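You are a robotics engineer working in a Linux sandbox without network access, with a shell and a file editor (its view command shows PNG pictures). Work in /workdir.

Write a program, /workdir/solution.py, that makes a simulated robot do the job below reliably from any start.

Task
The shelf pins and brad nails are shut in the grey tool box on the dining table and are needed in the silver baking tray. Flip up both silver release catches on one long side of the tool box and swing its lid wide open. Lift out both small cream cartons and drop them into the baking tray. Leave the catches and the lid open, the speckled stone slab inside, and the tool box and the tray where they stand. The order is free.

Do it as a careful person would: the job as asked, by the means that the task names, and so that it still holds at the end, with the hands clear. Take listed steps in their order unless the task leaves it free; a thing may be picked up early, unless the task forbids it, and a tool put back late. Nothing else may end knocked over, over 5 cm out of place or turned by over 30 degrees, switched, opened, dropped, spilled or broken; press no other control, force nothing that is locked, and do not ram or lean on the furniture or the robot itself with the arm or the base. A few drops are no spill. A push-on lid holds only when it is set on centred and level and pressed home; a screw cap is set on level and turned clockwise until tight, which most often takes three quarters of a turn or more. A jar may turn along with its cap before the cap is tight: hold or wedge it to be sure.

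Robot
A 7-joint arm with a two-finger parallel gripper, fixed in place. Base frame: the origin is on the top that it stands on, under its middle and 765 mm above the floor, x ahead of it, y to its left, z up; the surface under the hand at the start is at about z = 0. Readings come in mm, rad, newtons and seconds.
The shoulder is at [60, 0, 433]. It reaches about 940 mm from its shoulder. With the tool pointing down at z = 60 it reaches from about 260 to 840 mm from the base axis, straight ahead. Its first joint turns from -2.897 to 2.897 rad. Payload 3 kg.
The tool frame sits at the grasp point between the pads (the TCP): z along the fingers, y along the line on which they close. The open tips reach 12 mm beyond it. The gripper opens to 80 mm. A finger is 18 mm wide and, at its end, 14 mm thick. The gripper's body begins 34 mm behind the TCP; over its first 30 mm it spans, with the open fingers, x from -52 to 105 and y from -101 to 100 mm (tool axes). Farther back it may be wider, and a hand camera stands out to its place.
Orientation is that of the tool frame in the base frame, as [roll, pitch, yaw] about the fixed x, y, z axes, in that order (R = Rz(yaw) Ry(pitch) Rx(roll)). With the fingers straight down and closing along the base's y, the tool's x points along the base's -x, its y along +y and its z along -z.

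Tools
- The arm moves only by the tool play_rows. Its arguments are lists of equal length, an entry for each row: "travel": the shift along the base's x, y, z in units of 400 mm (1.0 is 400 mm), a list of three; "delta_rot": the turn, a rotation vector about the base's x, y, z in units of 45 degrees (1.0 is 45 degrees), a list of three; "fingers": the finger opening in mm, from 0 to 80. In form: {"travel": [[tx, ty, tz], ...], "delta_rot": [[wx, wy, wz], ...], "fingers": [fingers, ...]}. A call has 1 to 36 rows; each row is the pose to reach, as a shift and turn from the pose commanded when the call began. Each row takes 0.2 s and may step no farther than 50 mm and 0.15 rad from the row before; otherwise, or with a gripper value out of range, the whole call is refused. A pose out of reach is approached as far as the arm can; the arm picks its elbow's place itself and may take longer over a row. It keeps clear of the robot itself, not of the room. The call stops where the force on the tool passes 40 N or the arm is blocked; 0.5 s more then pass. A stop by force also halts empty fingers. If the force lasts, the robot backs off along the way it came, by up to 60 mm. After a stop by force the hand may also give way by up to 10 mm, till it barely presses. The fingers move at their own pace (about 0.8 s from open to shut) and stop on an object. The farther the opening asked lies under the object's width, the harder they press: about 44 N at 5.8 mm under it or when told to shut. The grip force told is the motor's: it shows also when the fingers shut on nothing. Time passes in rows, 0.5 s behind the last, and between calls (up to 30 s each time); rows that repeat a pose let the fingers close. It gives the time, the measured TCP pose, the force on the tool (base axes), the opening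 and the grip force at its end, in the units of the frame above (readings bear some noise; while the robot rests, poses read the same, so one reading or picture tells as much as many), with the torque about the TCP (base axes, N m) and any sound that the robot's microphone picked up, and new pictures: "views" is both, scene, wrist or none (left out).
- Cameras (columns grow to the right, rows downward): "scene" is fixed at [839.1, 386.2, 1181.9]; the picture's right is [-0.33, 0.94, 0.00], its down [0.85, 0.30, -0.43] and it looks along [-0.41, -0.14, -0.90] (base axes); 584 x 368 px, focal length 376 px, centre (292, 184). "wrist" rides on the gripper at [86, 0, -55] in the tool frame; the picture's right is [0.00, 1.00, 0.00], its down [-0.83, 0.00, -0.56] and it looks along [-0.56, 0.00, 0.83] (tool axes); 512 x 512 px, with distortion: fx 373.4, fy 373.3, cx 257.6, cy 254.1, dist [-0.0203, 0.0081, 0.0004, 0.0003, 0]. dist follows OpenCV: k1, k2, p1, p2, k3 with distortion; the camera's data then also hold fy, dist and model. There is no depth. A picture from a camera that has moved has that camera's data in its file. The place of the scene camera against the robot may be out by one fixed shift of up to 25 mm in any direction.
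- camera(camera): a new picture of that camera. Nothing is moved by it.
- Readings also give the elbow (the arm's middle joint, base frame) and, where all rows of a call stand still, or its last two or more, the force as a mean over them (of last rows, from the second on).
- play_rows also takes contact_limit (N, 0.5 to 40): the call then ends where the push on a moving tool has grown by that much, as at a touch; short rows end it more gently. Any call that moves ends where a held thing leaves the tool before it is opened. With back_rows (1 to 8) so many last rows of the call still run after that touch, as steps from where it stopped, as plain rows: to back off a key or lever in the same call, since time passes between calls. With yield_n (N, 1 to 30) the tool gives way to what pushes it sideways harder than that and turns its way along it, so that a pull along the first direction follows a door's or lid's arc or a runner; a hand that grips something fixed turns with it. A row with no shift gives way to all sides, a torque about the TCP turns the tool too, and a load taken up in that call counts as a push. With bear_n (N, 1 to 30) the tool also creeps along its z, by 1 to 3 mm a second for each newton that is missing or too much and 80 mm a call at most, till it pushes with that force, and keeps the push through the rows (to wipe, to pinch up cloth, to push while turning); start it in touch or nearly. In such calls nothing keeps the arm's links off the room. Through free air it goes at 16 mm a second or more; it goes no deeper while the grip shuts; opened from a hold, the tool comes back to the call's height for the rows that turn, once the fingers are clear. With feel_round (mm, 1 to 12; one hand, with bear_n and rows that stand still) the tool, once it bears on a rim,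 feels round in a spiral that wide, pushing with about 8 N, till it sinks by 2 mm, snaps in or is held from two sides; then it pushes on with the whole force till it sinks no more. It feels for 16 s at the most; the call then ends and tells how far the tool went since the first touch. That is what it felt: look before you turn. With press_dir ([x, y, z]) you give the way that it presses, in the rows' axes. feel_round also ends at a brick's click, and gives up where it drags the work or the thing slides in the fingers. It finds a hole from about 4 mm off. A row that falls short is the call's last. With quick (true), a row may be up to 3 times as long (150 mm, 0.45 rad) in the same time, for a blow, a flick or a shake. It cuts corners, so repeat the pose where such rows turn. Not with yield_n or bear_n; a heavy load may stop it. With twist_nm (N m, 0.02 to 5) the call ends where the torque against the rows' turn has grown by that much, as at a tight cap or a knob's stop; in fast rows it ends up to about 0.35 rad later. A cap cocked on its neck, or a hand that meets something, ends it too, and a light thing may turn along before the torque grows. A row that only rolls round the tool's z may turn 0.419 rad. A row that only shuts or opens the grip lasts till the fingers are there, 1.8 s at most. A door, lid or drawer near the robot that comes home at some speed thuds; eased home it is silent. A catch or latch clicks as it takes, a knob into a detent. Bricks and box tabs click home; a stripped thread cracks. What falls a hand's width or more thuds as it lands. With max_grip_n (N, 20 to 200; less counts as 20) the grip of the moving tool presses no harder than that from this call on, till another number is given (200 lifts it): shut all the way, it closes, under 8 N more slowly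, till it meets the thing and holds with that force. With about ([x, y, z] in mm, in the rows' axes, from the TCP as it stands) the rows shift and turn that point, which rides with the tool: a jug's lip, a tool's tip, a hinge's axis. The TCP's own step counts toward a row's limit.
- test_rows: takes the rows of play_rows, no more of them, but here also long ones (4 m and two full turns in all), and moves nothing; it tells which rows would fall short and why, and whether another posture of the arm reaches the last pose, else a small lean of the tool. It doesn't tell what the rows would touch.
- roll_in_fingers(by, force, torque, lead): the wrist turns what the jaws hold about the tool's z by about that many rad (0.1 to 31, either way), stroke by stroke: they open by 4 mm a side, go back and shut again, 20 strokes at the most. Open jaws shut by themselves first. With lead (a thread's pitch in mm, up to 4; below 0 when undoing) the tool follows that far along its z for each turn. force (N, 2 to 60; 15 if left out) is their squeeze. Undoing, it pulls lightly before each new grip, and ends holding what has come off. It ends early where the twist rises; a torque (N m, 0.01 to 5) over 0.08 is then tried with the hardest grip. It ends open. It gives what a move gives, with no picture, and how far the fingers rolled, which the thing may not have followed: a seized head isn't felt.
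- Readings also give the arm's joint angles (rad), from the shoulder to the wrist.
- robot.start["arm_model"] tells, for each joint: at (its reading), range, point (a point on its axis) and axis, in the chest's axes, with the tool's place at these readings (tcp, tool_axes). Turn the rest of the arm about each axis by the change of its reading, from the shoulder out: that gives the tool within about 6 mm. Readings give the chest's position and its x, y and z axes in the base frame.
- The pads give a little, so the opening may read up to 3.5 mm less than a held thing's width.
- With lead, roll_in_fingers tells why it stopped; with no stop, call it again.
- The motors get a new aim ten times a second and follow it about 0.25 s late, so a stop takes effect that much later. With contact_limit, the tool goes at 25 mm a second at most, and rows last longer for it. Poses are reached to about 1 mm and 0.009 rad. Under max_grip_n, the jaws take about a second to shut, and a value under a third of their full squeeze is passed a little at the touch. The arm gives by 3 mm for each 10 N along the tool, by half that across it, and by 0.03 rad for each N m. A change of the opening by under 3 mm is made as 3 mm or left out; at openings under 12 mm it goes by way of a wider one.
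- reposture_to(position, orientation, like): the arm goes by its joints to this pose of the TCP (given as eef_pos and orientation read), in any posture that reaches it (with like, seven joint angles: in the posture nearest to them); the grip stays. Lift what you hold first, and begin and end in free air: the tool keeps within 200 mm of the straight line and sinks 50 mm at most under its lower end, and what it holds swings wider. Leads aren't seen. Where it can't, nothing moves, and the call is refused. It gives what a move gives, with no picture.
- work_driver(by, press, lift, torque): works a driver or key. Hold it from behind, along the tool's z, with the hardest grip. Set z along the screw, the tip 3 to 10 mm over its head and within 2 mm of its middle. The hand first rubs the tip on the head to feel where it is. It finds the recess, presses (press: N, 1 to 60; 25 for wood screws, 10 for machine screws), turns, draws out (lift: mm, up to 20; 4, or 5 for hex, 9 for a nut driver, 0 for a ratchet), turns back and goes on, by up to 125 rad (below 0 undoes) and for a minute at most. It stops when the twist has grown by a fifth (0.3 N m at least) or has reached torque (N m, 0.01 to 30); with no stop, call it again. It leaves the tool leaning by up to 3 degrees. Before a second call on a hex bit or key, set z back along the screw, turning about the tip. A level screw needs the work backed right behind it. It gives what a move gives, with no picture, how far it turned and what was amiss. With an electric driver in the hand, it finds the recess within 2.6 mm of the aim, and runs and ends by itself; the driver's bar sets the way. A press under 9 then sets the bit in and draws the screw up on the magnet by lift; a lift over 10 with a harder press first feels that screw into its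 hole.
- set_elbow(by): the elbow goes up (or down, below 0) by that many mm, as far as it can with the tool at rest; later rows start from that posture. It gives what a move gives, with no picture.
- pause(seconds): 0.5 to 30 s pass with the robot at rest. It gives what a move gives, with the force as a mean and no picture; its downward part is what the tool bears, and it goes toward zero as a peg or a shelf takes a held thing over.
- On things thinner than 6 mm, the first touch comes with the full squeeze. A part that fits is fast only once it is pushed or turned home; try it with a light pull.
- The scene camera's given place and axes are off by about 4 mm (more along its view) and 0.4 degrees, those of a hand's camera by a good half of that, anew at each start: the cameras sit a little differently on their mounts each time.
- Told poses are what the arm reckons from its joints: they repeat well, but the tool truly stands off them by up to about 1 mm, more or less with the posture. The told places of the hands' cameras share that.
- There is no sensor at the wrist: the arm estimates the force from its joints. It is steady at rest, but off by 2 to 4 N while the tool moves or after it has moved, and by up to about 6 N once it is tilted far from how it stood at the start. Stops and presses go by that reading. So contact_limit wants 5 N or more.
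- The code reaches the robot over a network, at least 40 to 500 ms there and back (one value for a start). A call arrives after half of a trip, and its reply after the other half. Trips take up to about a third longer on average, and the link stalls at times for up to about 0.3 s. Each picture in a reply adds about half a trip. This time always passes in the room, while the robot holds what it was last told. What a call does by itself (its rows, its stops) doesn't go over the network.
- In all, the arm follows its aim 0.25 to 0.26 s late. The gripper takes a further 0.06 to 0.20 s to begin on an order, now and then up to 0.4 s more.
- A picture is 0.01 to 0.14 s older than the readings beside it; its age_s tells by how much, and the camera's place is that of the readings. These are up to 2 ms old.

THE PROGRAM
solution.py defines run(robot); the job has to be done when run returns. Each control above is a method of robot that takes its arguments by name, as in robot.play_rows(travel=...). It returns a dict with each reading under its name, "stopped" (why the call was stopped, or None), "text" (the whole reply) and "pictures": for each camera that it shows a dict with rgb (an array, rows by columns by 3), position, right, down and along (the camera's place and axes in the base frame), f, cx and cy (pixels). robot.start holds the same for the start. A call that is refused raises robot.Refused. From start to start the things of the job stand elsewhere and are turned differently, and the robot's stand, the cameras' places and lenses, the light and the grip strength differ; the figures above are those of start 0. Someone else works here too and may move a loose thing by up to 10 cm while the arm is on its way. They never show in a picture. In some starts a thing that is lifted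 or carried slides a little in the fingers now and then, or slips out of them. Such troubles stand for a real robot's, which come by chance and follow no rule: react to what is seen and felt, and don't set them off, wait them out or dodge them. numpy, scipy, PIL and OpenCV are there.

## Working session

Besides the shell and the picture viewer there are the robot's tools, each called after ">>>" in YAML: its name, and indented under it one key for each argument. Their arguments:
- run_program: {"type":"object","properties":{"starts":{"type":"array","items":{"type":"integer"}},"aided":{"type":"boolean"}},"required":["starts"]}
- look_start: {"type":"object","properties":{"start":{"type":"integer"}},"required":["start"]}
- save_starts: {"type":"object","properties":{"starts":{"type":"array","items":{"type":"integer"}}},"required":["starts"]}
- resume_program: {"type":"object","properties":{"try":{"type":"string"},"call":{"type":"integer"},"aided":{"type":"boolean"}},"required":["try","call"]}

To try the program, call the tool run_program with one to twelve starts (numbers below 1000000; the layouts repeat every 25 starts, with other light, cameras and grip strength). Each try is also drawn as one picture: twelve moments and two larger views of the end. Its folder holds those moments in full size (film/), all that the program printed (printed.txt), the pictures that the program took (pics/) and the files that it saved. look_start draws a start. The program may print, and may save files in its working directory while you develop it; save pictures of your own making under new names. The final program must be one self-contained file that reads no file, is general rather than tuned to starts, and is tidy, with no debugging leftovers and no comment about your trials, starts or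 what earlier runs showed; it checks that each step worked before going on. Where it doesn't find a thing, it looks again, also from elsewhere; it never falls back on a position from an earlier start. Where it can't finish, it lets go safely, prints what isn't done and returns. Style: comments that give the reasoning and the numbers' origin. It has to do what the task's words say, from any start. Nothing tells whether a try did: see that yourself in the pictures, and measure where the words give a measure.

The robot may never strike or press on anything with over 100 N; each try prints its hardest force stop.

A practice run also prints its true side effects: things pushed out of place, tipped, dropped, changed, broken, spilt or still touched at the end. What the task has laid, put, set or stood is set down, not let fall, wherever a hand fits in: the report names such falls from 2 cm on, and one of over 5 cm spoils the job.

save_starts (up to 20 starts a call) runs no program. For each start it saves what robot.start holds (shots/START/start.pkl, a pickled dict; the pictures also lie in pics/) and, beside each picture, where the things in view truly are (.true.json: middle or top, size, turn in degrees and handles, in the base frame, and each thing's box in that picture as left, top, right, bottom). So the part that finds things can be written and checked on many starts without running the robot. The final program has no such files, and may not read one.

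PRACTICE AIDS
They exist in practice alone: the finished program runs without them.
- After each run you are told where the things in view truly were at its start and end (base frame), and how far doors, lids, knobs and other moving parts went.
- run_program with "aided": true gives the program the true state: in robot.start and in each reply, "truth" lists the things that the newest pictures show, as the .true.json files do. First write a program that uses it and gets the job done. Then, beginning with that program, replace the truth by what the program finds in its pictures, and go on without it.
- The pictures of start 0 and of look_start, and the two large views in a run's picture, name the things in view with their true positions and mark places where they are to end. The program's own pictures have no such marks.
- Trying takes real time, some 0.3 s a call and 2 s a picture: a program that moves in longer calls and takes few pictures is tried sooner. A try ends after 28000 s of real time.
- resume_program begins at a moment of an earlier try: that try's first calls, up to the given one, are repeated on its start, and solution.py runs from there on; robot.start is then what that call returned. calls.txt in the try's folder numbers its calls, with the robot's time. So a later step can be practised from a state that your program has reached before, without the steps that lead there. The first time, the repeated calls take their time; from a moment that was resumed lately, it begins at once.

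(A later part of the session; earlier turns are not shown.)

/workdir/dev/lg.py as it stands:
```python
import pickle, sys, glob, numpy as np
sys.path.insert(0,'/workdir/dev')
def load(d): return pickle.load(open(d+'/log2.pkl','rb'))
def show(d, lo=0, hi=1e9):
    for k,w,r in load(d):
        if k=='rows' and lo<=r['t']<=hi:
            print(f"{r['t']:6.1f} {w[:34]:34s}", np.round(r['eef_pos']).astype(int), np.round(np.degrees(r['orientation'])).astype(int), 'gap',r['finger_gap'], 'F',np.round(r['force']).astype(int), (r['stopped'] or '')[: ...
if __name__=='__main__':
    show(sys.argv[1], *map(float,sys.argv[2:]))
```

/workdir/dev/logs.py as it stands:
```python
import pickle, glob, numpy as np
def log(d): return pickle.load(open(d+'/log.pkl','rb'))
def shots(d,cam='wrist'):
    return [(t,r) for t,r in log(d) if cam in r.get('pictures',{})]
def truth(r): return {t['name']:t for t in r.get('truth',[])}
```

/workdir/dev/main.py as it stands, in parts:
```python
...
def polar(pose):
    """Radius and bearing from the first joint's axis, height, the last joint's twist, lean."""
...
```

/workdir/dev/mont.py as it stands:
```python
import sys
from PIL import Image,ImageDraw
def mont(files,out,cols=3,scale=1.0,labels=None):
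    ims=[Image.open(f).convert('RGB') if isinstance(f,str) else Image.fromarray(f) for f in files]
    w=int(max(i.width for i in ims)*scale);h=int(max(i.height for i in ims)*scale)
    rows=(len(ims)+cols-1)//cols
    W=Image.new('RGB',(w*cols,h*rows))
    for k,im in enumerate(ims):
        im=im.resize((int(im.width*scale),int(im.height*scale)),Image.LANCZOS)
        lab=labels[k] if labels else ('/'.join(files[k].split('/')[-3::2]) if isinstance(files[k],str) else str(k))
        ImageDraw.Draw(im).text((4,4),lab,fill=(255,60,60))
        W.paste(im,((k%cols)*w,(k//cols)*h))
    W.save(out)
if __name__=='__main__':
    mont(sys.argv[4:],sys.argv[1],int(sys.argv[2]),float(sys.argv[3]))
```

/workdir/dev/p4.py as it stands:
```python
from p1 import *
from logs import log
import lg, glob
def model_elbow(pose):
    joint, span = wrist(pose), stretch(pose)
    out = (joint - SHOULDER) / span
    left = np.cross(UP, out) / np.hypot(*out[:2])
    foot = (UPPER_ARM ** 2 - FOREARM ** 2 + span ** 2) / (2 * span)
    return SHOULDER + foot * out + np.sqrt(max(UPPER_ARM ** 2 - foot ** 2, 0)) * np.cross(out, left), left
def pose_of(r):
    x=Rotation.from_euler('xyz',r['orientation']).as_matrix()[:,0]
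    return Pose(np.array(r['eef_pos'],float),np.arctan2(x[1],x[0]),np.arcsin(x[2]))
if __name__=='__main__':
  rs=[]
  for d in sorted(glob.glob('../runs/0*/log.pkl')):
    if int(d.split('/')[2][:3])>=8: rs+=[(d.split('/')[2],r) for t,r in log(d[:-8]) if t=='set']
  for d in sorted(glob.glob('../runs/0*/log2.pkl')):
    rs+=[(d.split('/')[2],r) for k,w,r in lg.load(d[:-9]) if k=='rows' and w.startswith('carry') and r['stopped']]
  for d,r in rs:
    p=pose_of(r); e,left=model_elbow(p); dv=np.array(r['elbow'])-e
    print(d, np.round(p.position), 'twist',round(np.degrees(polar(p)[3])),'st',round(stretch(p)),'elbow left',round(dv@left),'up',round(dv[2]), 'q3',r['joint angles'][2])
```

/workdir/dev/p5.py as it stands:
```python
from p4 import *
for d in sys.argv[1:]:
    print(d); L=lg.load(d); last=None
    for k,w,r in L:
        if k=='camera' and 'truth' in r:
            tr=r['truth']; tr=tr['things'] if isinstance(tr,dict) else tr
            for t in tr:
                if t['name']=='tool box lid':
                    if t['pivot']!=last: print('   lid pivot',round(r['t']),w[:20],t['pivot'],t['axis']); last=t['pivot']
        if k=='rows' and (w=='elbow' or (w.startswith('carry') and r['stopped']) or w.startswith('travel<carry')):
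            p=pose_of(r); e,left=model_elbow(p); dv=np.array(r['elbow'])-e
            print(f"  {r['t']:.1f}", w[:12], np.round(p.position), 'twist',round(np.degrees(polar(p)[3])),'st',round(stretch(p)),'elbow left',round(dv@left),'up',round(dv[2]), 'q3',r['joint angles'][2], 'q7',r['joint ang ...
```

View /workdir/runs/013_start20/film.png

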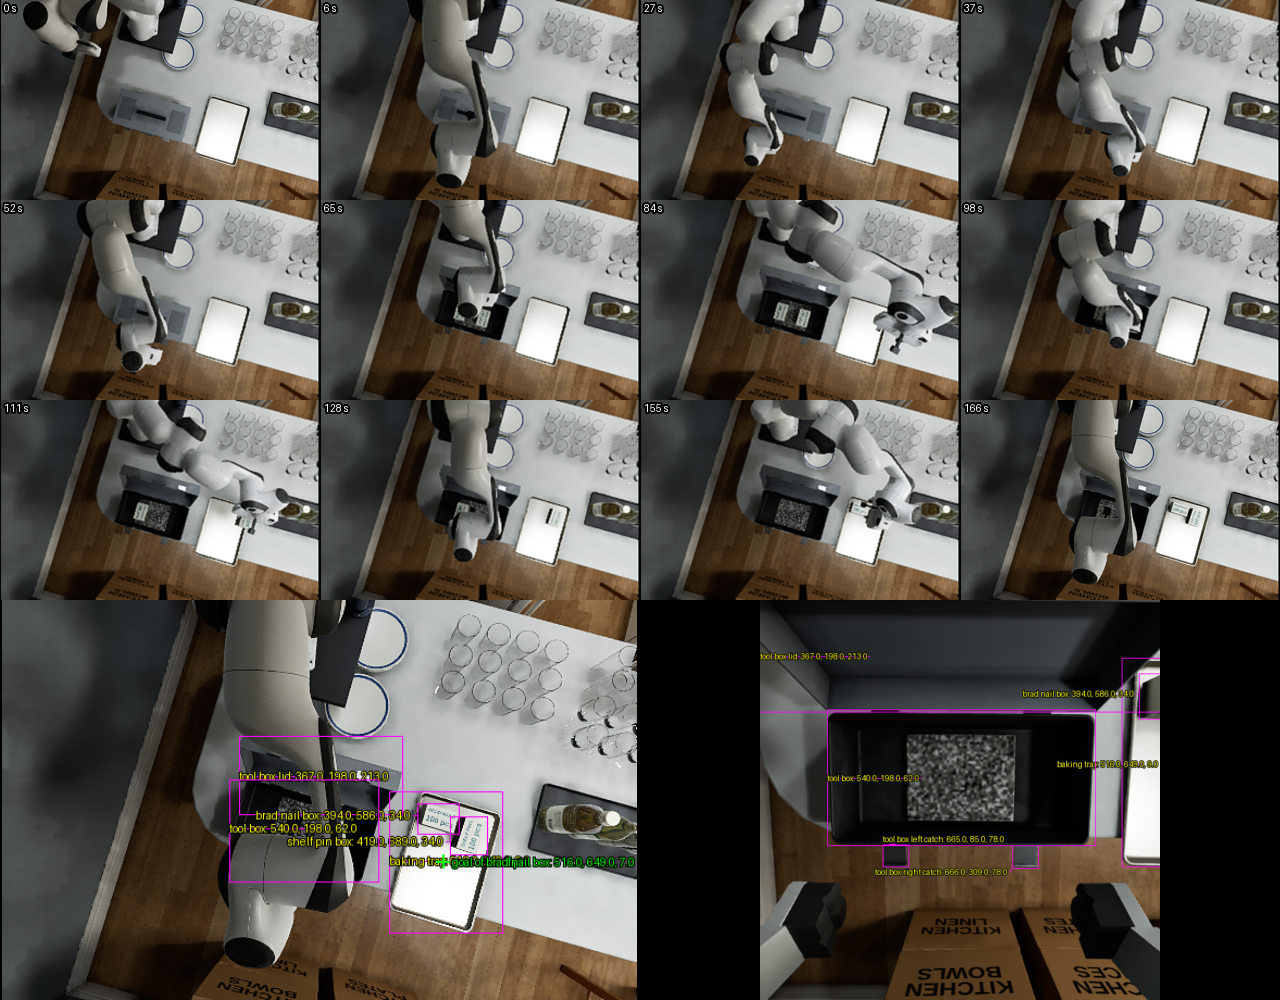

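```bash
cd /workdir/dev && sed -i "s/round(r\['t'\]),w\[:20\]/w[:20]/" p5.py && python3 p5.py ../runs/013_*
```

```text
../runs/013_start14
   lid pivot surveys<guesses<find [388.0, 285.0, 125.0] [0.0, -1.0, 0.0]
   lid pivot look_at_front<follow [389.0, 284.0, 125.0] [0.0, -1.0, 0.0]
   lid pivot check_lid<open_lid<d [388.0, 284.0, 125.0] [0.0, -1.0, 0.0]
  109.5 travel<carry [276. 680. 214.] twist 55 st 617 elbow left -80 up -13 q3 0.513 q7 -1.157 
  110.4 travel<carry [261. 691. 214.] twist 61 st 616 elbow left -82 up -15 q3 0.529 q7 -1.244 
  111.8 elbow [261. 691. 215.] twist 61 st 616 elbow left -30 up 0 q3 0.143 q7 -1.372 
  116.2 carry<work_o [262. 692.  54.] twist 61 st 644 elbow left -27 up 0 q3 0.087 q7 -1.267 
  148.3 travel<carry [330. 594. 216.] twist -59 st 647 elbow left 3 up 0 q3 -0.014 q7 0.176 
  150.0 travel<carry [221. 585. 215.] twist -31 st 600 elbow left -9 up 0 q3 0.054 q7 -0.157 
  150.9 elbow [221. 584. 214.] twist -31 st 600 elbow left -9 up 1 q3 0.054 q7 -0.157 
  155.2 carry<work_o [221. 584.  55.] twist -31 st 619 elbow left -8 up -1 q3 0.033 q7 -0.138 
../runs/013_start17
   lid pivot surveys<guesses<find [423.0, 150.0, 125.0] [0.0, -1.0, 0.0]
   lid pivot look_at_front<follow [424.0, 150.0, 125.0] [0.0, -1.0, 0.0]
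   lid pivot check_lid<open_lid<d [423.0, 150.0, 125.0] [0.0, -1.0, 0.0]
  115.8 travel<carry [460. 678. 215.] twist 67 st 675 elbow left -93 up -38 q3 0.862 q7 -1.4 
  117.8 elbow [460. 678. 215.] twist 67 st 676 elbow left -28 up -2 q3 0.185 q7 -1.557 
  122.5 carry<work_o [461. 679.  55.] twist 67 st 703 elbow left -19 up -3 q3 0.14 q7 -1.52 
  155.3 travel<carry [411. 564. 215.] twist -22 st 655 elbow left -11 up 0 q3 0.065 q7 -0.284 
  156.4 elbow [411. 564. 215.] twist -22 st 655 elbow left -11 up 0 q3 0.066 q7 -0.284 
  161.1 carry<work_o [411. 564.  55.] twist -22 st 673 elbow left -11 up 0 q3 0.059 q7 -0.257 
../runs/013_start2
   lid pivot surveys<guesses<find [388.0, 198.0, 125.0] [0.0, -1.0, 0.0]
   lid pivot check_lid<open_lid<d [388.0, 197.0, 125.0] [0.0, -1.0, 0.0]
  116.1 travel<carry [408. 642. 216.] twist 72 st 612 elbow left -76 up -13 q3 0.469 q7 -1.429 
  118.4 travel<carry [315. 763. 215.] twist 122 st 650 elbow left -97 up -31 q3 0.677 q7 -2.391 
  119.9 elbow [316. 762. 214.] twist 122 st 650 elbow left -47 up -6 q3 0.297 q7 -2.574 
  124.4 carry<work_o [315. 763.  57.] twist 122 st 682 elbow left -39 up -7 q3 0.229 q7 -2.532 
  157.9 travel<carry [446. 592. 214.] twist 38 st 632 elbow left -16 up 1 q3 0.063 q7 -1.084 
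  159.4 travel<carry [391. 671. 215.] twist 54 st 652 elbow left -26 up 0 q3 0.138 q7 -1.335 
  160.4 elbow [391. 672. 215.] twist 55 st 653 elbow left -26 up 0 q3 0.138 q7 -1.337 
  164.9 carry<work_o [391. 672.  58.] twist 55 st 677 elbow left -18 up 0 q3 0.066 q7 -1.279 
../runs/013_start20
   lid pivot surveys<guesses<find [438.0, 199.0, 125.0] [0.0, -1.0, 0.0]
   lid pivot look_at_front<follow [439.0, 198.0, 125.0] [0.0, -1.0, 0.0]
   lid pivot check_lid<open_lid<d [438.0, 198.0, 125.0] [0.0, -1.0, 0.0]
  111.1 travel<carry [420. 690. 214.] twist 69 st 664 elbow left -82 up -22 q3 0.644 q7 -1.436 
  112.8 elbow [420. 691. 215.] twist 69 st 664 elbow left -9 up 1 q3 0.003 q7 -1.639 
  117.1 carry<work_o [420. 690.  57.] twist 69 st 690 elbow left -7 up 1 q3 -0.012 q7 -1.569 
  147.2 travel<carry [394. 586. 214.] twist -16 st 661 elbow left 10 up 0 q3 -0.108 q7 -0.429 
  148.1 elbow [394. 586. 214.] twist -16 st 661 elbow left 9 up 0 q3 -0.108 q7 -0.431 
  152.3 carry<work_o [394. 587.  56.] twist -16 st 679 elbow left 7 up 0 q3 -0.079 q7 -0.396 
```

```bash
cd /workdir/dev && sed -n 10,45p aided2.py; python3 - <<'E'
import pickle, numpy as np, glob, lg
from p4 import *
s=pickle.load(open('../shots/0/start.pkl','rb'))
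for j in s['arm_model']['joints'] if 'joints' in s['arm_model'] else s['arm_model'].items(): print(j)
for d in ['../runs/013_start17','../runs/012_start15']:
  for k,w,r in lg.load(d):
    if k=='rows' and r['t']<90:
        p=pose_of(r); e,left=model_elbow(p); dv=np.array(r['elbow'])-e
        print(f"{r['t']:5.1f}", w[:14], np.round(p.position), 'tw',round(np.degrees(polar(p)[3])),'lean',round(np.degrees(p.lean)),'left',round(dv@left), np.round(np.degrees(r['joint angles'])).astype(int))
  break
E
```

```text
Pose = namedtuple('Pose', 'p heading lean')

def wrap(a): return (a + np.pi) % (2*np.pi) - np.pi
def axes(heading, lean):
    c, s, a, b = np.cos(heading), np.sin(heading), np.cos(lean), np.sin(lean)
    x = np.array([c*a, s*a, b]); z = np.array([c*b, s*b, -a])
    return np.c_[x, np.cross(z, x), z]
def wrist_of(pose):
    z = axes(pose.heading, pose.lean)[:, 2]
    w = pose.p - 207*z
    d = SHOULDER - w; d -= z*(d@z)
    return w + 88*d/np.linalg.norm(d)
def stretch(pose): return np.linalg.norm(wrist_of(pose)-SHOULDER)
def twist(pose):
    az = np.arctan2(pose.p[1], pose.p[0]-SHOULDER[0])
    return wrap(pose.heading-np.pi-az-0.785)+0.785, az

class Arm:
    def __init__(s, robot):
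        s.robot = robot; s.now = robot.start; s.opening = 80.; s.log=[('start',robot.start)]
        s.sync()
    def sync(s):
        s.p = np.array(s.now['eef_pos'], float)
        s.R = Rotation.from_euler('xyz', s.now['orientation']).as_matrix()
    def pose(s):
        x = s.R[:, 0]
        return Pose(s.p.copy(), np.arctan2(x[1], x[0]), np.arcsin(x[2]))
    def move(s, *poses, step=40., opening=None, rest=0, views=None, tag=None, **kw):
        if opening is not None: s.opening = opening
        def vec(q):
            t, az = twist(q); return np.r_[q.p, t+az+np.pi, q.lean]
        rows = []; a = vec(s.pose())
        for q in poses or [s.pose()]:
            b = vec(q)
            n = max(1, int(np.ceil(max(np.linalg.norm(b[:3]-a[:3])/step, np.linalg.norm(b[3:]-a[3:])/0.13))))
            rows += [a+(b-a)*i/n for i in range(1, n+1)]; a = b
('at', [0.67597, -0.49777, -0.01379, 2.34241, -0.00611, 1.29661, 0.66514])
('range', [[-2.86234, 2.86234], [-1.72788, 1.72788], [-2.86234, 2.86234], [0.10472, 3.03687], [-2.86234, 2.86234], [-0.57596, 3.12414], [-3.64774, 2.07694]])
('point', [[60.0, 0.0, 0.0], [60.0, 0.0, 0.0], [-57.7, -94.4, 277.7], [-0.4, -49.9, 317.1], [308.2, 191.7, 292.6], [308.2, 191.7, 292.6], [377.4, 246.2, 185.6]])
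('axis', [[0.0, 0.0, 1.0], [-0.6257, 0.7801, 0.0], [-0.3724, -0.2987, 0.8787], [-0.6162, 0.7876, 0.0066], [0.7571, 0.5946, -0.2706], [-0.6175, 0.7866, 0.0007], [-0.0002, 0.0007, -1.0]])
('slides', [False, False, False, False, False, False, False])
('tcp', [377.4, 246.2, 85.6])
('tool_axes', [[-1.0, -0.0005, 0.0002], [-0.0005, 1.0, 0.0007], [-0.0002, 0.0007, -1.0]])
  5.7 travel<measure [546. 154. 480.] tw -63 lean 28 left -12 [ -5  10  21  97   4 100  17]
 12.1 look_at_front< [671. 150. 337.] tw 114 lean 1 left -59 [ -19   23   36  108  -17   54 -148]
 13.3 look_at_front< [676. 149. 330.] tw 121 lean 0 left -64 [ -20   25   37  105  -18   55 -155]
 15.9 swing_open<g<o [651.  38. 205.] tw 131 lean -20 left -77 [ -23   40   31   99  -19   67 -165]
 19.4 swing_open<g<o [644.  38. 140.] tw 131 lean -20 left -82 [ -22   46   28  100  -22   61 -163]
 21.9 swing_open<g<o [644.  38. 140.] tw 131 lean -20 left -82 [ -22   46   28  100  -22   61 -163]
 22.9 swing_open<g<o [646.  38. 140.] tw 131 lean -20 left -81 [ -21   46   28   99  -22   62 -163]
 28.6 swing_open<g<o [678.  38.  80.] tw 131 lean -20 left -76 [ -17   58   25   87  -24   61 -164]
 30.9 swing_open<g<o [678.  38.  80.] tw 131 lean -20 left -76 [ -17   58   25   87  -24   62 -164]
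 32.5 swing_open<g<o [685.  39. 205.] tw 131 lean -20 left -73 [ -20   45   29   89  -20   72 -165]
 34.5 look_at_front< [676. 151. 330.] tw 121 lean 0 left -65 [ -19   25   37  105  -18   55 -155]
 37.0 swing_open<g<o [652. 262. 205.] tw 111 lean -20 left -81 [  -4   50   34   85  -18   72 -147]
 40.4 swing_open<g<o [644. 262. 140.] tw 111 lean -20 left -84 [  -3   55   32   85  -20   66 -147]
 42.9 swing_open<g<o [644. 262. 140.] tw 111 lean -20 left -84 [  -3   55   32   85  -20   66 -147]
 43.9 swing_open<g<o [646. 262. 140.] tw 111 lean -20 left -83 [  -3   56   32   85  -20   66 -147]
 49.6 swing_open<g<o [679. 262.  82.] tw 112 lean -20 left -67 [   1   67   29   70  -22   68 -149]
 51.9 swing_open<g<o [679. 262.  82.] tw 112 lean -20 left -67 [   1   67   29   70  -22   68 -149]
 53.6 swing_open<g<o [684. 262. 205.] tw 112 lean -20 left -69 [  -1   55   32   73  -19   77 -149]
 55.6 look_at_front< [676. 150. 330.] tw 121 lean 0 left -64 [ -19   25   37  105  -18   55 -155]
 57.8 swing_open<g<o [649. 151. 203.] tw 121 lean -28 left -77 [ -12   48   32   86  -16   79 -157]
 61.3 swing_open<g<o [642. 150. 138.] tw 120 lean -28 left -81 [ -12   54   30   87  -18   73 -156]
 63.6 swing_open<g<o [642. 150. 138.] tw 120 lean -28 left -81 [ -12   54   30   87  -18   73 -156]
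 65.1 swing_open<g<o [641. 150. 153.] tw 121 lean -28 left -81 [ -12   52   31   88  -18   74 -156]
 70.7 swing_open<g<o [374. 150. 336.] tw 109 lean -28 left 58 [ -23  -15   43  143   18   76 -172]
 72.6 swing_open<g<o [375. 150. 336.] tw 109 lean -28 left 56 [ -23  -15   43  143   18   76 -172]
 73.8 swing_open<g<o [383. 151. 397.] tw 110 lean -28 left 73 [ -24  -20   41  137   19   86 -173]
 75.7 open_lid<do [557. 150. 440.] tw 118 lean -10 left -2 [ -26    1   42  115    3   74 -165]
 81.3 travel<check_l [556. 150. 477.] tw -48 lean 25 left -50 [-31  15  53  97  -8  99  10]
 82.9 travel<check_l [557. 150. 480.] tw -62 lean 28 left -50 [-31  17  51  95  -3 101  22]
 89.8 travel<look_do [496. 619. 420.] tw -145 lean 28 left -63 [ 22  47  44  65  -3  72 100]
```

>>> run_program:
  starts: [100,101,103,104,105,106,107,108,109,110,111,112]
  aided: true

```text
start 100: the program ran to its end; ended at 190 s after 102 calls; force stops 0; side effects: none; picture: runs/014_start100/film.png
truly, at the start (base frame, mm): tool box left catch middle [703.0, -47.0, 115.0], turned to 0.0 degrees (shut 0.0, open 100.0); tool box right catch middle [703.0, 177.0, 115.0], turned to 0.0 degrees (shut 0.0, open 100.0); tool box lid middle [592.0, 65.0, 170.0], turned to -0.0 degrees (shut 0.0, open 105.0); baking tray middle [526.0, 611.0, 9.0], turned -4.0 degrees
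truly, at the end (base frame, mm): tool box left catch middle [715.0, -49.0, 78.0], turned to 100.0 degrees (shut 0.0, open 100.0); tool box right catch middle [716.0, 175.0, 78.0], turned to 100.0 degrees (shut 0.0, open 100.0); tool box lid middle [416.0, 65.0, 213.0], turned to 105.0 degrees (shut 0.0, open 105.0); shelf pin box middle [582.0, 571.0, 34.0], turned 175.0 degrees; baking tray middle [526.0, 611.0, 9.0], turned -4.0 degrees; brad nail box middle [444.0, 584.0, 34.0], turned -5.0 degrees; tool box middle [590.0, 64.0, 62.0], turned 90.0 degrees
truly, parts that move: tool box left catch turns from 0 (shut) to 100 (open) degrees: 0 at the start, 0 to 100 on the way, 100 at the end; tool box right catch turns from 0 (shut) to 100 (open) degrees: 0 at the start, 0 to 100 on the way, 100 at the end; tool box lid turns from 0 (shut) to 105 (open) degrees: -0 at the start, -0 to 105 on the way, 105 at the end
  ! pick_up<g<carry 94 [588.3, 132.6, 98.6] stopped in row 3: the force on the tool changed by
  * pick_up 94 False
  * drag 108 
  * drag 119 
Done: the catches and the lid are open, and both cartons are in the tray.

start 101: the program ran to its end; ended at 175 s after 75 calls; force stops 0; side effects: none; picture: runs/014_start101/film.png
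truly, at the start (base frame, mm): tool box left catch middle [603.0, 86.0, 115.0], turned to 0.0 degrees (shut 0.0, open 100.0); tool box right catch middle [603.0, 310.0, 115.0], turned to 0.0 degrees (shut 0.0, open 100.0); tool box lid middle [492.0, 198.0, 170.0], turned to -0.0 degrees (shut 0.0, open 105.0); baking tray middle [316.0, 657.0, 9.0], turned 164.0 degrees
truly, at the end (base frame, mm): tool box left catch middle [616.0, 85.0, 78.0], turned to 100.0 degrees (shut 0.0, open 100.0); tool box right catch middle [616.0, 309.0, 78.0], turned to 100.0 degrees (shut 0.0, open 100.0); tool box lid middle [317.0, 198.0, 213.0], turned to 105.0 degrees (shut 0.0, open 105.0); shelf pin box middle [223.0, 693.0, 34.0], turned -15.0 degrees; baking tray middle [316.0, 657.0, 9.0], turned 164.0 degrees; brad nail box middle [348.0, 614.0, 34.0], turned 135.0 degrees; tool box middle [490.0, 197.0, 62.0], turned 90.0 degrees
truly, parts that move: tool box left catch turns from 0 (shut) to 100 (open) degrees: 0 at the start, 0 to 100 on the way, 100 at the end; tool box right catch turns from 0 (shut) to 100 (open) degrees: 0 at the start, 0 to 100 on the way, 100 at the end; tool box lid turns from 0 (shut) to 105 (open) degrees: -0 at the start, -0 to 105 on the way, 105 at the end
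Done: the catches and the lid are open, and both cartons are in the tray.

start 103: the program ran to its end; ended at 153 s after 75 calls; force stops 0; side effects: none; picture: runs/014_start103/film.png
truly, at the start (base frame, mm): tool box left catch middle [662.0, 38.0, 115.0], turned to 0.0 degrees (shut 0.0, open 100.0); tool box right catch middle [662.0, 262.0, 115.0], turned to 0.0 degrees (shut 0.0, open 100.0); tool box lid middle [551.0, 150.0, 170.0], turned to -0.0 degrees (shut 0.0, open 105.0); baking tray middle [365.0, 619.0, 9.0], turned 36.0 degrees
truly, at the end (base frame, mm): tool box left catch middle [675.0, 37.0, 78.0], turned to 100.0 degrees (shut 0.0, open 100.0); tool box right catch middle [675.0, 261.0, 78.0], turned to 100.0 degrees (shut 0.0, open 100.0); tool box lid middle [376.0, 149.0, 213.0], turned to 105.0 degrees (shut 0.0, open 105.0); shelf pin box middle [414.0, 614.0, 34.0], turned 126.0 degrees; baking tray middle [365.0, 619.0, 9.0], turned 36.0 degrees; brad nail box middle [281.0, 592.0, 34.0], turned 21.0 degrees; tool box middle [549.0, 149.0, 62.0], turned 90.0 degrees
truly, parts that move: tool box left catch turns from 0 (shut) to 100 (open) degrees: 0 at the start, 0 to 100 on the way, 100 at the end; tool box right catch turns from 0 (shut) to 100 (open) degrees: 0 at the start, 0 to 100 on the way, 100 at the end; tool box lid turns from 0 (shut) to 105 (open) degrees: -0 at the start, -0 to 105 on the way, 105 at the end
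Done: the catches and the lid are open, and both cartons are in the tray.

start 104: the program ran to its end; ended at 159 s after 75 calls; force stops 0; side effects: none; picture: runs/014_start104/film.png
truly, at the start (base frame, mm): tool box left catch middle [653.0, -11.0, 115.0], turned to 0.0 degrees (shut 0.0, open 100.0); tool box right catch middle [653.0, 213.0, 115.0], turned to 0.0 degrees (shut 0.0, open 100.0); tool box lid middle [542.0, 101.0, 170.0], turned to -0.0 degrees (shut 0.0, open 105.0); baking tray middle [357.0, 641.0, 9.0], turned -177.0 degrees
truly, at the end (base frame, mm): tool box left catch middle [666.0, -11.0, 78.0], turned to 100.0 degrees (shut 0.0, open 100.0); tool box right catch middle [666.0, 213.0, 78.0], turned to 100.0 degrees (shut 0.0, open 100.0); tool box lid middle [367.0, 101.0, 213.0], turned to 105.0 degrees (shut 0.0, open 105.0); shelf pin box middle [261.0, 603.0, 34.0], turned 3.0 degrees; baking tray middle [357.0, 641.0, 9.0], turned -177.0 degrees; brad nail box middle [401.0, 612.0, 34.0], turned 4.0 degrees; tool box middle [541.0, 101.0, 62.0], turned 90.0 degrees
truly, parts that move: tool box left catch turns from 0 (shut) to 100 (open) degrees: 0 at the start, 0 to 100 on the way, 100 at the end; tool box right catch turns from 0 (shut) to 100 (open) degrees: 0 at the start, 0 to 100 on the way, 100 at the end; tool box lid turns from 0 (shut) to 105 (open) degrees: -0 at the start, -0 to 105 on the way, 105 at the end
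Done: the catches and the lid are open, and both cartons are in the tray.

start 105: the program ran to its end; ended at 152 s after 75 calls; force stops 0; side effects: none; picture: runs/014_start105/film.png
truly, at the start (base frame, mm): tool box left catch middle [549.0, 38.0, 115.0], turned to 0.0 degrees (shut 0.0, open 100.0); tool box right catch middle [549.0, 262.0, 115.0], turned to 0.0 degrees (shut 0.0, open 100.0); tool box lid middle [438.0, 150.0, 170.0], turned to -0.0 degrees (shut 0.0, open 105.0); baking tray middle [445.0, 648.0, 9.0], turned -3.0 degrees
truly, at the end (base frame, mm): tool box left catch middle [562.0, 39.0, 78.0], turned to 100.0 degrees (shut 0.0, open 100.0); tool box right catch middle [562.0, 263.0, 78.0], turned to 100.0 degrees (shut 0.0, open 100.0); tool box lid middle [263.0, 150.0, 213.0], turned to 105.0 degrees (shut 0.0, open 105.0); shelf pin box middle [343.0, 603.0, 34.0], turned 87.0 degrees; baking tray middle [445.0, 648.0, 9.0], turned -3.0 degrees; brad nail box middle [483.0, 611.0, 34.0], turned -33.0 degrees; tool box middle [436.0, 151.0, 62.0], turned 90.0 degrees
truly, parts that move: tool box left catch turns from 0 (shut) to 100 (open) degrees: 0 at the start, 0 to 100 on the way, 100 at the end; tool box right catch turns from 0 (shut) to 100 (open) degrees: 0 at the start, 0 to 100 on the way, 100 at the end; tool box lid turns from 0 (shut) to 105 (open) degrees: -0 at the start, -0 to 105 on the way, 105 at the end
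Done: the catches and the lid are open, and both cartons are in the tray.

start 106: the program ran to its end; ended at 152 s after 74 calls; force stops 0; side effects: none; picture: runs/014_start106/film.png
truly, at the start (base frame, mm): tool box left catch middle [524.0, 38.0, 115.0], turned to 0.0 degrees (shut 0.0, open 100.0); tool box right catch middle [524.0, 262.0, 115.0], turned to 0.0 degrees (shut 0.0, open 100.0); tool box lid middle [413.0, 150.0, 170.0], turned to -0.0 degrees (shut 0.0, open 105.0); baking tray middle [333.0, 510.0, 9.0], turned 178.0 degrees
truly, at the end (base frame, mm): tool box left catch middle [537.0, 37.0, 78.0], turned to 100.0 degrees (shut 0.0, open 100.0); tool box right catch middle [537.0, 261.0, 78.0], turned to 100.0 degrees (shut 0.0, open 100.0); tool box lid middle [238.0, 149.0, 213.0], turned to 105.0 degrees (shut 0.0, open 105.0); shelf pin box middle [392.0, 519.0, 34.0], turned -2.0 degrees; baking tray middle [333.0, 510.0, 9.0], turned 178.0 degrees; brad nail box middle [234.0, 506.0, 34.0], turned 88.0 degrees; tool box middle [411.0, 149.0, 62.0], turned 90.0 degrees
truly, parts that move: tool box left catch turns from 0 (shut) to 100 (open) degrees: 0 at the start, 0 to 100 on the way, 100 at the end; tool box right catch turns from 0 (shut) to 100 (open) degrees: 0 at the start, 0 to 100 on the way, 100 at the end; tool box lid turns from 0 (shut) to 105 (open) degrees: -0 at the start, -0 to 105 on the way, 105 at the end
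Done: the catches and the lid are open, and both cartons are in the tray.

start 107: the program ran to its end; ended at 159 s after 75 calls; force stops 0; side effects: none; picture: runs/014_start107/film.png
truly, at the start (base frame, mm): tool box left catch middle [523.0, 38.0, 115.0], turned to 0.0 degrees (shut 0.0, open 100.0); tool box right catch middle [523.0, 262.0, 115.0], turned to 0.0 degrees (shut 0.0, open 100.0); tool box lid middle [412.0, 150.0, 170.0], turned to -0.0 degrees (shut 0.0, open 105.0); baking tray middle [393.0, 594.0, 9.0], turned 22.0 degrees
truly, at the end (base frame, mm): tool box left catch middle [535.0, 35.0, 78.0], turned to 100.0 degrees (shut 0.0, open 100.0); tool box right catch middle [536.0, 259.0, 78.0], turned to 100.0 degrees (shut 0.0, open 100.0); tool box lid middle [237.0, 148.0, 213.0], turned to 105.0 degrees (shut 0.0, open 105.0); shelf pin box middle [305.0, 538.0, 34.0], turned 97.0 degrees; baking tray middle [393.0, 594.0, 9.0], turned 22.0 degrees; brad nail box middle [437.0, 592.0, 34.0], turned -8.0 degrees; tool box middle [410.0, 147.0, 62.0], turned 90.0 degrees
truly, parts that move: tool box left catch turns from 0 (shut) to 100 (open) degrees: 0 at the start, 0 to 100 on the way, 100 at the end; tool box right catch turns from 0 (shut) to 100 (open) degrees: 0 at the start, 0 to 100 on the way, 100 at the end; tool box lid turns from 0 (shut) to 105 (open) degrees: -0 at the start, -0 to 105 on the way, 105 at the end
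Done: the catches and the lid are open, and both cartons are in the tray.

start 108: the program ran to its end; ended at 195 s after 97 calls; force stops 0; side effects: none; picture: runs/014_start108/film.png
truly, at the start (base frame, mm): tool box left catch middle [603.0, -24.0, 115.0], turned to 0.0 degrees (shut 0.0, open 100.0); tool box right catch middle [603.0, 200.0, 115.0], turned to 0.0 degrees (shut 0.0, open 100.0); tool box lid middle [492.0, 88.0, 170.0], turned to -0.0 degrees (shut 0.0, open 105.0); baking tray middle [296.0, 539.0, 9.0], turned 1.0 degrees
truly, at the end (base frame, mm): tool box left catch middle [616.0, -25.0, 78.0], turned to 100.0 degrees (shut 0.0, open 100.0); tool box right catch middle [616.0, 199.0, 78.0], turned to 100.0 degrees (shut 0.0, open 100.0); tool box lid middle [317.0, 88.0, 213.0], turned to 105.0 degrees (shut 0.0, open 105.0); shelf pin box middle [355.0, 552.0, 34.0], turned 2.0 degrees; baking tray middle [296.0, 539.0, 9.0], turned 1.0 degrees; brad nail box middle [216.0, 503.0, 34.0], turned 2.0 degrees; tool box middle [490.0, 87.0, 62.0], turned 90.0 degrees
truly, parts that move: tool box left catch turns from 0 (shut) to 100 (open) degrees: 0 at the start, 0 to 100 on the way, 100 at the end; tool box right catch turns from 0 (shut) to 100 (open) degrees: 0 at the start, 0 to 100 on the way, 100 at the end; tool box lid turns from 0 (shut) to 105 (open) degrees: -0 at the start, -0 to 105 on the way, 105 at the end
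  ! pick_up<g<carry 104 [491.2, 157.3, 187.9] stopped in row 6: the held thing left the tool; th
  * pick_up 104 False
  ! pick_up<g<carry 158 [489.0, 150.0, 142.7] stopped in row 4: the held thing left the tool; th
  * pick_up 158 False
Done: the catches and the lid are open, and both cartons are in the tray.

start 109: the program ran to its end; ended at 186 s after 87 calls; force stops 0; side effects: none; picture: runs/014_start109/film.png
truly, at the start (base frame, mm): tool box left catch middle [510.0, 38.0, 115.0], turned to 0.0 degrees (shut 0.0, open 100.0); tool box right catch middle [510.0, 262.0, 115.0], turned to 0.0 degrees (shut 0.0, open 100.0); tool box lid middle [399.0, 150.0, 170.0], turned to -0.0 degrees (shut 0.0, open 105.0); baking tray middle [170.0, 635.0, 9.0], turned -87.0 degrees
truly, at the end (base frame, mm): tool box left catch middle [523.0, 39.0, 78.0], turned to 100.0 degrees (shut 0.0, open 100.0); tool box right catch middle [523.0, 263.0, 78.0], turned to 100.0 degrees (shut 0.0, open 100.0); tool box lid middle [224.0, 150.0, 213.0], turned to 105.0 degrees (shut 0.0, open 105.0); shelf pin box middle [149.0, 711.0, 34.0], turned -12.0 degrees; baking tray middle [170.0, 635.0, 9.0], turned -87.0 degrees; brad nail box middle [142.0, 590.0, 34.0], turned 19.0 degrees; tool box middle [397.0, 150.0, 62.0], turned 90.0 degrees
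truly, parts that move: tool box left catch turns from 0 (shut) to 100 (open) degrees: 0 at the start, 0 to 100 on the way, 100 at the end; tool box right catch turns from 0 (shut) to 100 (open) degrees: 0 at the start, 0 to 100 on the way, 100 at the end; tool box lid turns from 0 (shut) to 105 (open) degrees: -0 at the start, -0 to 105 on the way, 105 at the end
  ! pick_up<g<carry 144 [397.6, 80.8, 213.9] stopped in row 8: the held thing left the tool; th
  * pick_up 144 False
Done: the catches and the lid are open, and both cartons are in the tray.

start 110: the program ran to its end; ended at 168 s after 75 calls; force stops 0; side effects: none; picture: runs/014_start110/film.png
truly, at the start (base frame, mm): tool box left catch middle [608.0, 38.0, 115.0], turned to 0.0 degrees (shut 0.0, open 100.0); tool box right catch middle [608.0, 262.0, 115.0], turned to 0.0 degrees (shut 0.0, open 100.0); tool box lid middle [497.0, 150.0, 170.0], turned to -0.0 degrees (shut 0.0, open 105.0); baking tray middle [395.0, 607.0, 9.0], turned -83.0 degrees
truly, at the end (base frame, mm): tool box left catch middle [620.0, 35.0, 78.0], turned to 100.0 degrees (shut 0.0, open 100.0); tool box right catch middle [621.0, 259.0, 78.0], turned to 100.0 degrees (shut 0.0, open 100.0); tool box lid middle [322.0, 148.0, 213.0], turned to 105.0 degrees (shut 0.0, open 105.0); shelf pin box middle [402.0, 665.0, 34.0], turned 173.0 degrees; baking tray middle [395.0, 607.0, 9.0], turned -83.0 degrees; brad nail box middle [374.0, 536.0, 34.0], turned 83.0 degrees; tool box middle [495.0, 147.0, 62.0], turned 90.0 degrees
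truly, parts that move: tool box left catch turns from 0 (shut) to 100 (open) degrees: 0 at the start, 0 to 100 on the way, 100 at the end; tool box right catch turns from 0 (shut) to 100 (open) degrees: 0 at the start, 0 to 100 on the way, 100 at the end; tool box lid turns from 0 (shut) to 105 (open) degrees: -0 at the start, -0 to 105 on the way, 105 at the end
Done: the catches and the lid are open, and both cartons are in the tray.

start 111: the program ran to its end; ended at 164 s after 76 calls; force stops 0; side effects: none; picture: runs/014_start111/film.png
truly, at the start (base frame, mm): tool box left catch middle [377.0, -323.0, 115.0], turned to 0.0 degrees (shut 0.0, open 100.0); tool box right catch middle [535.0, -165.0, 115.0], turned to 0.0 degrees (shut 0.0, open 100.0); tool box lid middle [378.0, -165.0, 170.0], turned to -0.0 degrees (shut 0.0, open 105.0); baking tray middle [712.0, 311.0, 9.0], turned -50.0 degrees
truly, at the end (base frame, mm): tool box left catch middle [386.0, -333.0, 78.0], turned to 100.0 degrees (shut 0.0, open 100.0); tool box right catch middle [544.0, -174.0, 78.0], turned to 100.0 degrees (shut 0.0, open 100.0); tool box lid middle [254.0, -42.0, 213.0], turned to 105.0 degrees (shut 0.0, open 105.0); shelf pin box middle [660.0, 372.0, 34.0], turned -50.0 degrees; baking tray middle [712.0, 311.0, 9.0], turned -50.0 degrees; brad nail box middle [725.0, 244.0, 34.0], turned -50.0 degrees; tool box middle [376.0, -165.0, 62.0], turned 45.0 degrees
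truly, parts that move: tool box left catch turns from 0 (shut) to 100 (open) degrees: 0 at the start, 0 to 100 on the way, 100 at the end; tool box right catch turns from 0 (shut) to 100 (open) degrees: 0 at the start, 0 to 100 on the way, 100 at the end; tool box lid turns from 0 (shut) to 105 (open) degrees: -0 at the start, -0 to 105 on the way, 105 at the end
Done: the catches and the lid are open, and both cartons are in the tray.

start 112: the program ran to its end; ended at 152 s after 75 calls; force stops 0; side effects: none; picture: runs/014_start112/film.png
truly, at the start (base frame, mm): tool box left catch middle [381.0, -327.0, 115.0], turned to 0.0 degrees (shut 0.0, open 100.0); tool box right catch middle [539.0, -169.0, 115.0], turned to 0.0 degrees (shut 0.0, open 100.0); tool box lid middle [382.0, -170.0, 170.0], turned to -0.0 degrees (shut 0.0, open 105.0); baking tray middle [650.0, 251.0, 9.0], turned 109.0 degrees
truly, at the end (base frame, mm): tool box left catch middle [392.0, -336.0, 78.0], turned to 100.0 degrees (shut 0.0, open 100.0); tool box right catch middle [550.0, -177.0, 78.0], turned to 100.0 degrees (shut 0.0, open 100.0); tool box lid middle [259.0, -46.0, 213.0], turned to 105.0 degrees (shut 0.0, open 105.0); shelf pin box middle [653.0, 189.0, 34.0], turned -25.0 degrees; baking tray middle [650.0, 251.0, 9.0], turned 109.0 degrees; brad nail box middle [634.0, 331.0, 34.0], turned -40.0 degrees; tool box middle [382.0, -168.0, 62.0], turned 45.0 degrees
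truly, parts that move: tool box left catch turns from 0 (shut) to 100 (open) degrees: 0 at the start, 0 to 100 on the way, 100 at the end; tool box right catch turns from 0 (shut) to 100 (open) degrees: 0 at the start, 0 to 100 on the way, 100 at the end; tool box lid turns from 0 (shut) to 105 (open) degrees: -0 at the start, -0 to 105 on the way, 105 at the end
Done: the catches and the lid are open, and both cartons are in the tray.
```

```bash
cd /workdir/dev && python3 lg.py ../runs/014_start100 82 140; python3 - <<'E'
import lg, numpy as np
from mont import mont
L=lg.load('../runs/014_start100'); ims=[];labs=[];t=0
for k,w,r in L:
    if k=='rows': t=r['t']
    if k=='camera' and 84<t<135:
        ims.append(r['pictures']['wrist']['rgb']); labs.append(f'{t:.0f} {w[:12]}')
        tr=r['truth']; tr=tr['things'] if isinstance(tr,dict) else tr
        print(round(t),[(x['name'][:4],x['centre'],x.get('yaw')) for x in tr if x['name'] in('shelf pin box','brad nail box')])
mont(ims,'../v/a.png',3,0.7,labs)
E
```

```text
  86.5 travel<carton_sightings<work_on_a_ [619  64 280] [180 -22 179] gap 80.0 F [ 1 -1 -2] 
  90.2 travel<pick_up<g                   [590 134 215] [-180  -22  179] gap 80.0 F [-2 -2 -1] 
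  92.0 pick_up<g<carry                    [590 134 112] [180 -22 179] gap 80.0 F [ 0 -3  0] 
  92.9 pick_up<g<carry                    [588 133 112] [180 -22 179] gap 80.0 F [ 2 -3 -2] 
  94.4 pick_up<g<carry                    [588 133  99] [-180  -22  179] gap 80.0 F [ 1 -2  0] stopped in row 3: the force on the tool 
  95.8 carry<work_on_a_carton<move_carton [588 133  99] [-180  -22  179] gap 80.0 F [ 1 -2  1] 
  97.0 carry<work_on_a_carton<move_carton [588 133 215] [-180  -22  179] gap 80.0 F [ 1 -3  0] 
  98.3 travel<carton_sightings<work_on_a_ [619  64 280] [180 -22 179] gap 80.0 F [ 0 -1 -1] 
 100.7 travel<drag<g                      [586  68 215] [180 -22 178] gap 0.0 F [ 0 -2  0] 
 102.5 drag<g<work_on_a_carton            [586  68 114] [180 -22 178] gap 0.0 F [ 0 -3  0] 
 104.0 drag<g<work_on_a_carton            [586  69  99] [180 -22 178] gap 0.0 F [-1 -2  0] stopped in row 3: the force on the tool 
 105.2 drag<g<work_on_a_carton            [586  69  98] [180 -22 178] gap 0.0 F [-2 -2  4] 
 106.8 drag<g<work_on_a_carton            [587  83  99] [-180  -22  178] gap 0.0 F [ 1 -3  5] 
 108.0 drag<g<work_on_a_carton            [586  84 214] [180 -22 178] gap 0.0 F [-1 -2  0] 
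 109.1 travel<carton_sightings<work_on_a_ [618  63 280] [-180  -22  179] gap 80.0 F [-2 -1 -1] 
 111.5 travel<drag<g                      [587  75 215] [-180  -22  178] gap 0.0 F [-1 -2  0] 
 113.3 drag<g<work_on_a_carton            [587  76 113] [-180  -22  178] gap 0.0 F [0 0 0] 
 114.9 drag<g<work_on_a_carton            [588  75  99] [-180  -22  178] gap 0.0 F [ 0 -3  2] stopped in row 3: the force on the tool 
 116.0 drag<g<work_on_a_carton            [588  75  98] [-180  -22  178] gap 0.0 F [-1 -3  6] 
 117.6 drag<g<work_on_a_carton            [588  90  99] [-180  -22  178] gap 0.0 F [ 0 -4  4] 
 118.8 drag<g<work_on_a_carton            [587  91 214] [180 -22 178] gap 0.0 F [-1 -2 -2] 
 119.9 travel<carton_sightings<work_on_a_ [619  64 280] [180 -22 180] gap 79.7 F [ 2 -1  1] 
 123.6 travel<pick_up<g                   [588  98 215] [180 -22 179] gap 79.7 F [ 0 -1  0] 
 125.4 pick_up<g<carry                    [588  99 112] [180 -22 179] gap 79.7 F [-1 -2  1] 
 126.3 pick_up<g<carry                    [588  99 113] [180 -22 179] gap 79.7 F [-1 -2  1] 
 128.4 pick_up<g<carry                    [588  99  75] [180 -22 179] gap 79.7 F [ 0 -2 -1] 
 130.5 pick_up<g<carry                    [588  99  75] [180 -22 179] gap 63.9 F [ 0 -2 -1] 
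 132.9 pick_up<g<carry                    [588  99 214] [180 -22 179] gap 63.5 F [ 2 -1 -2] 
 138.3 travel<carry<work_on_a_carton      [583 572 215] [180 -22  -5] gap 63.5 F [ 1 -4 -3] 
 139.5 elbow                              [583 572 215] [180 -22  -5] gap 63.9 F [ 1 -2 -2] 
86 [('shel', [590.0, 133.0, 54.0], 0.0), ('brad', [589.0, -6.0, 54.0], 0.0)]
92 [('shel', [587.0, 80.0, 54.0], -2.0), ('brad', [589.0, -6.0, 54.0], 0.0)]
98 [('shel', [587.0, 80.0, 54.0], -2.0), ('brad', [589.0, -6.0, 54.0], 0.0)]
109 [('shel', [588.0, 87.0, 54.0], -2.0), ('brad', [589.0, -6.0, 54.0], 0.0)]
120 [('shel', [588.0, 98.0, 54.0], -2.0), ('brad', [589.0, -6.0, 54.0], 0.0)]
125 [('shel', [588.0, 98.0, 54.0], -2.0), ('brad', [589.0, -6.0, 54.0], 0.0)]
```

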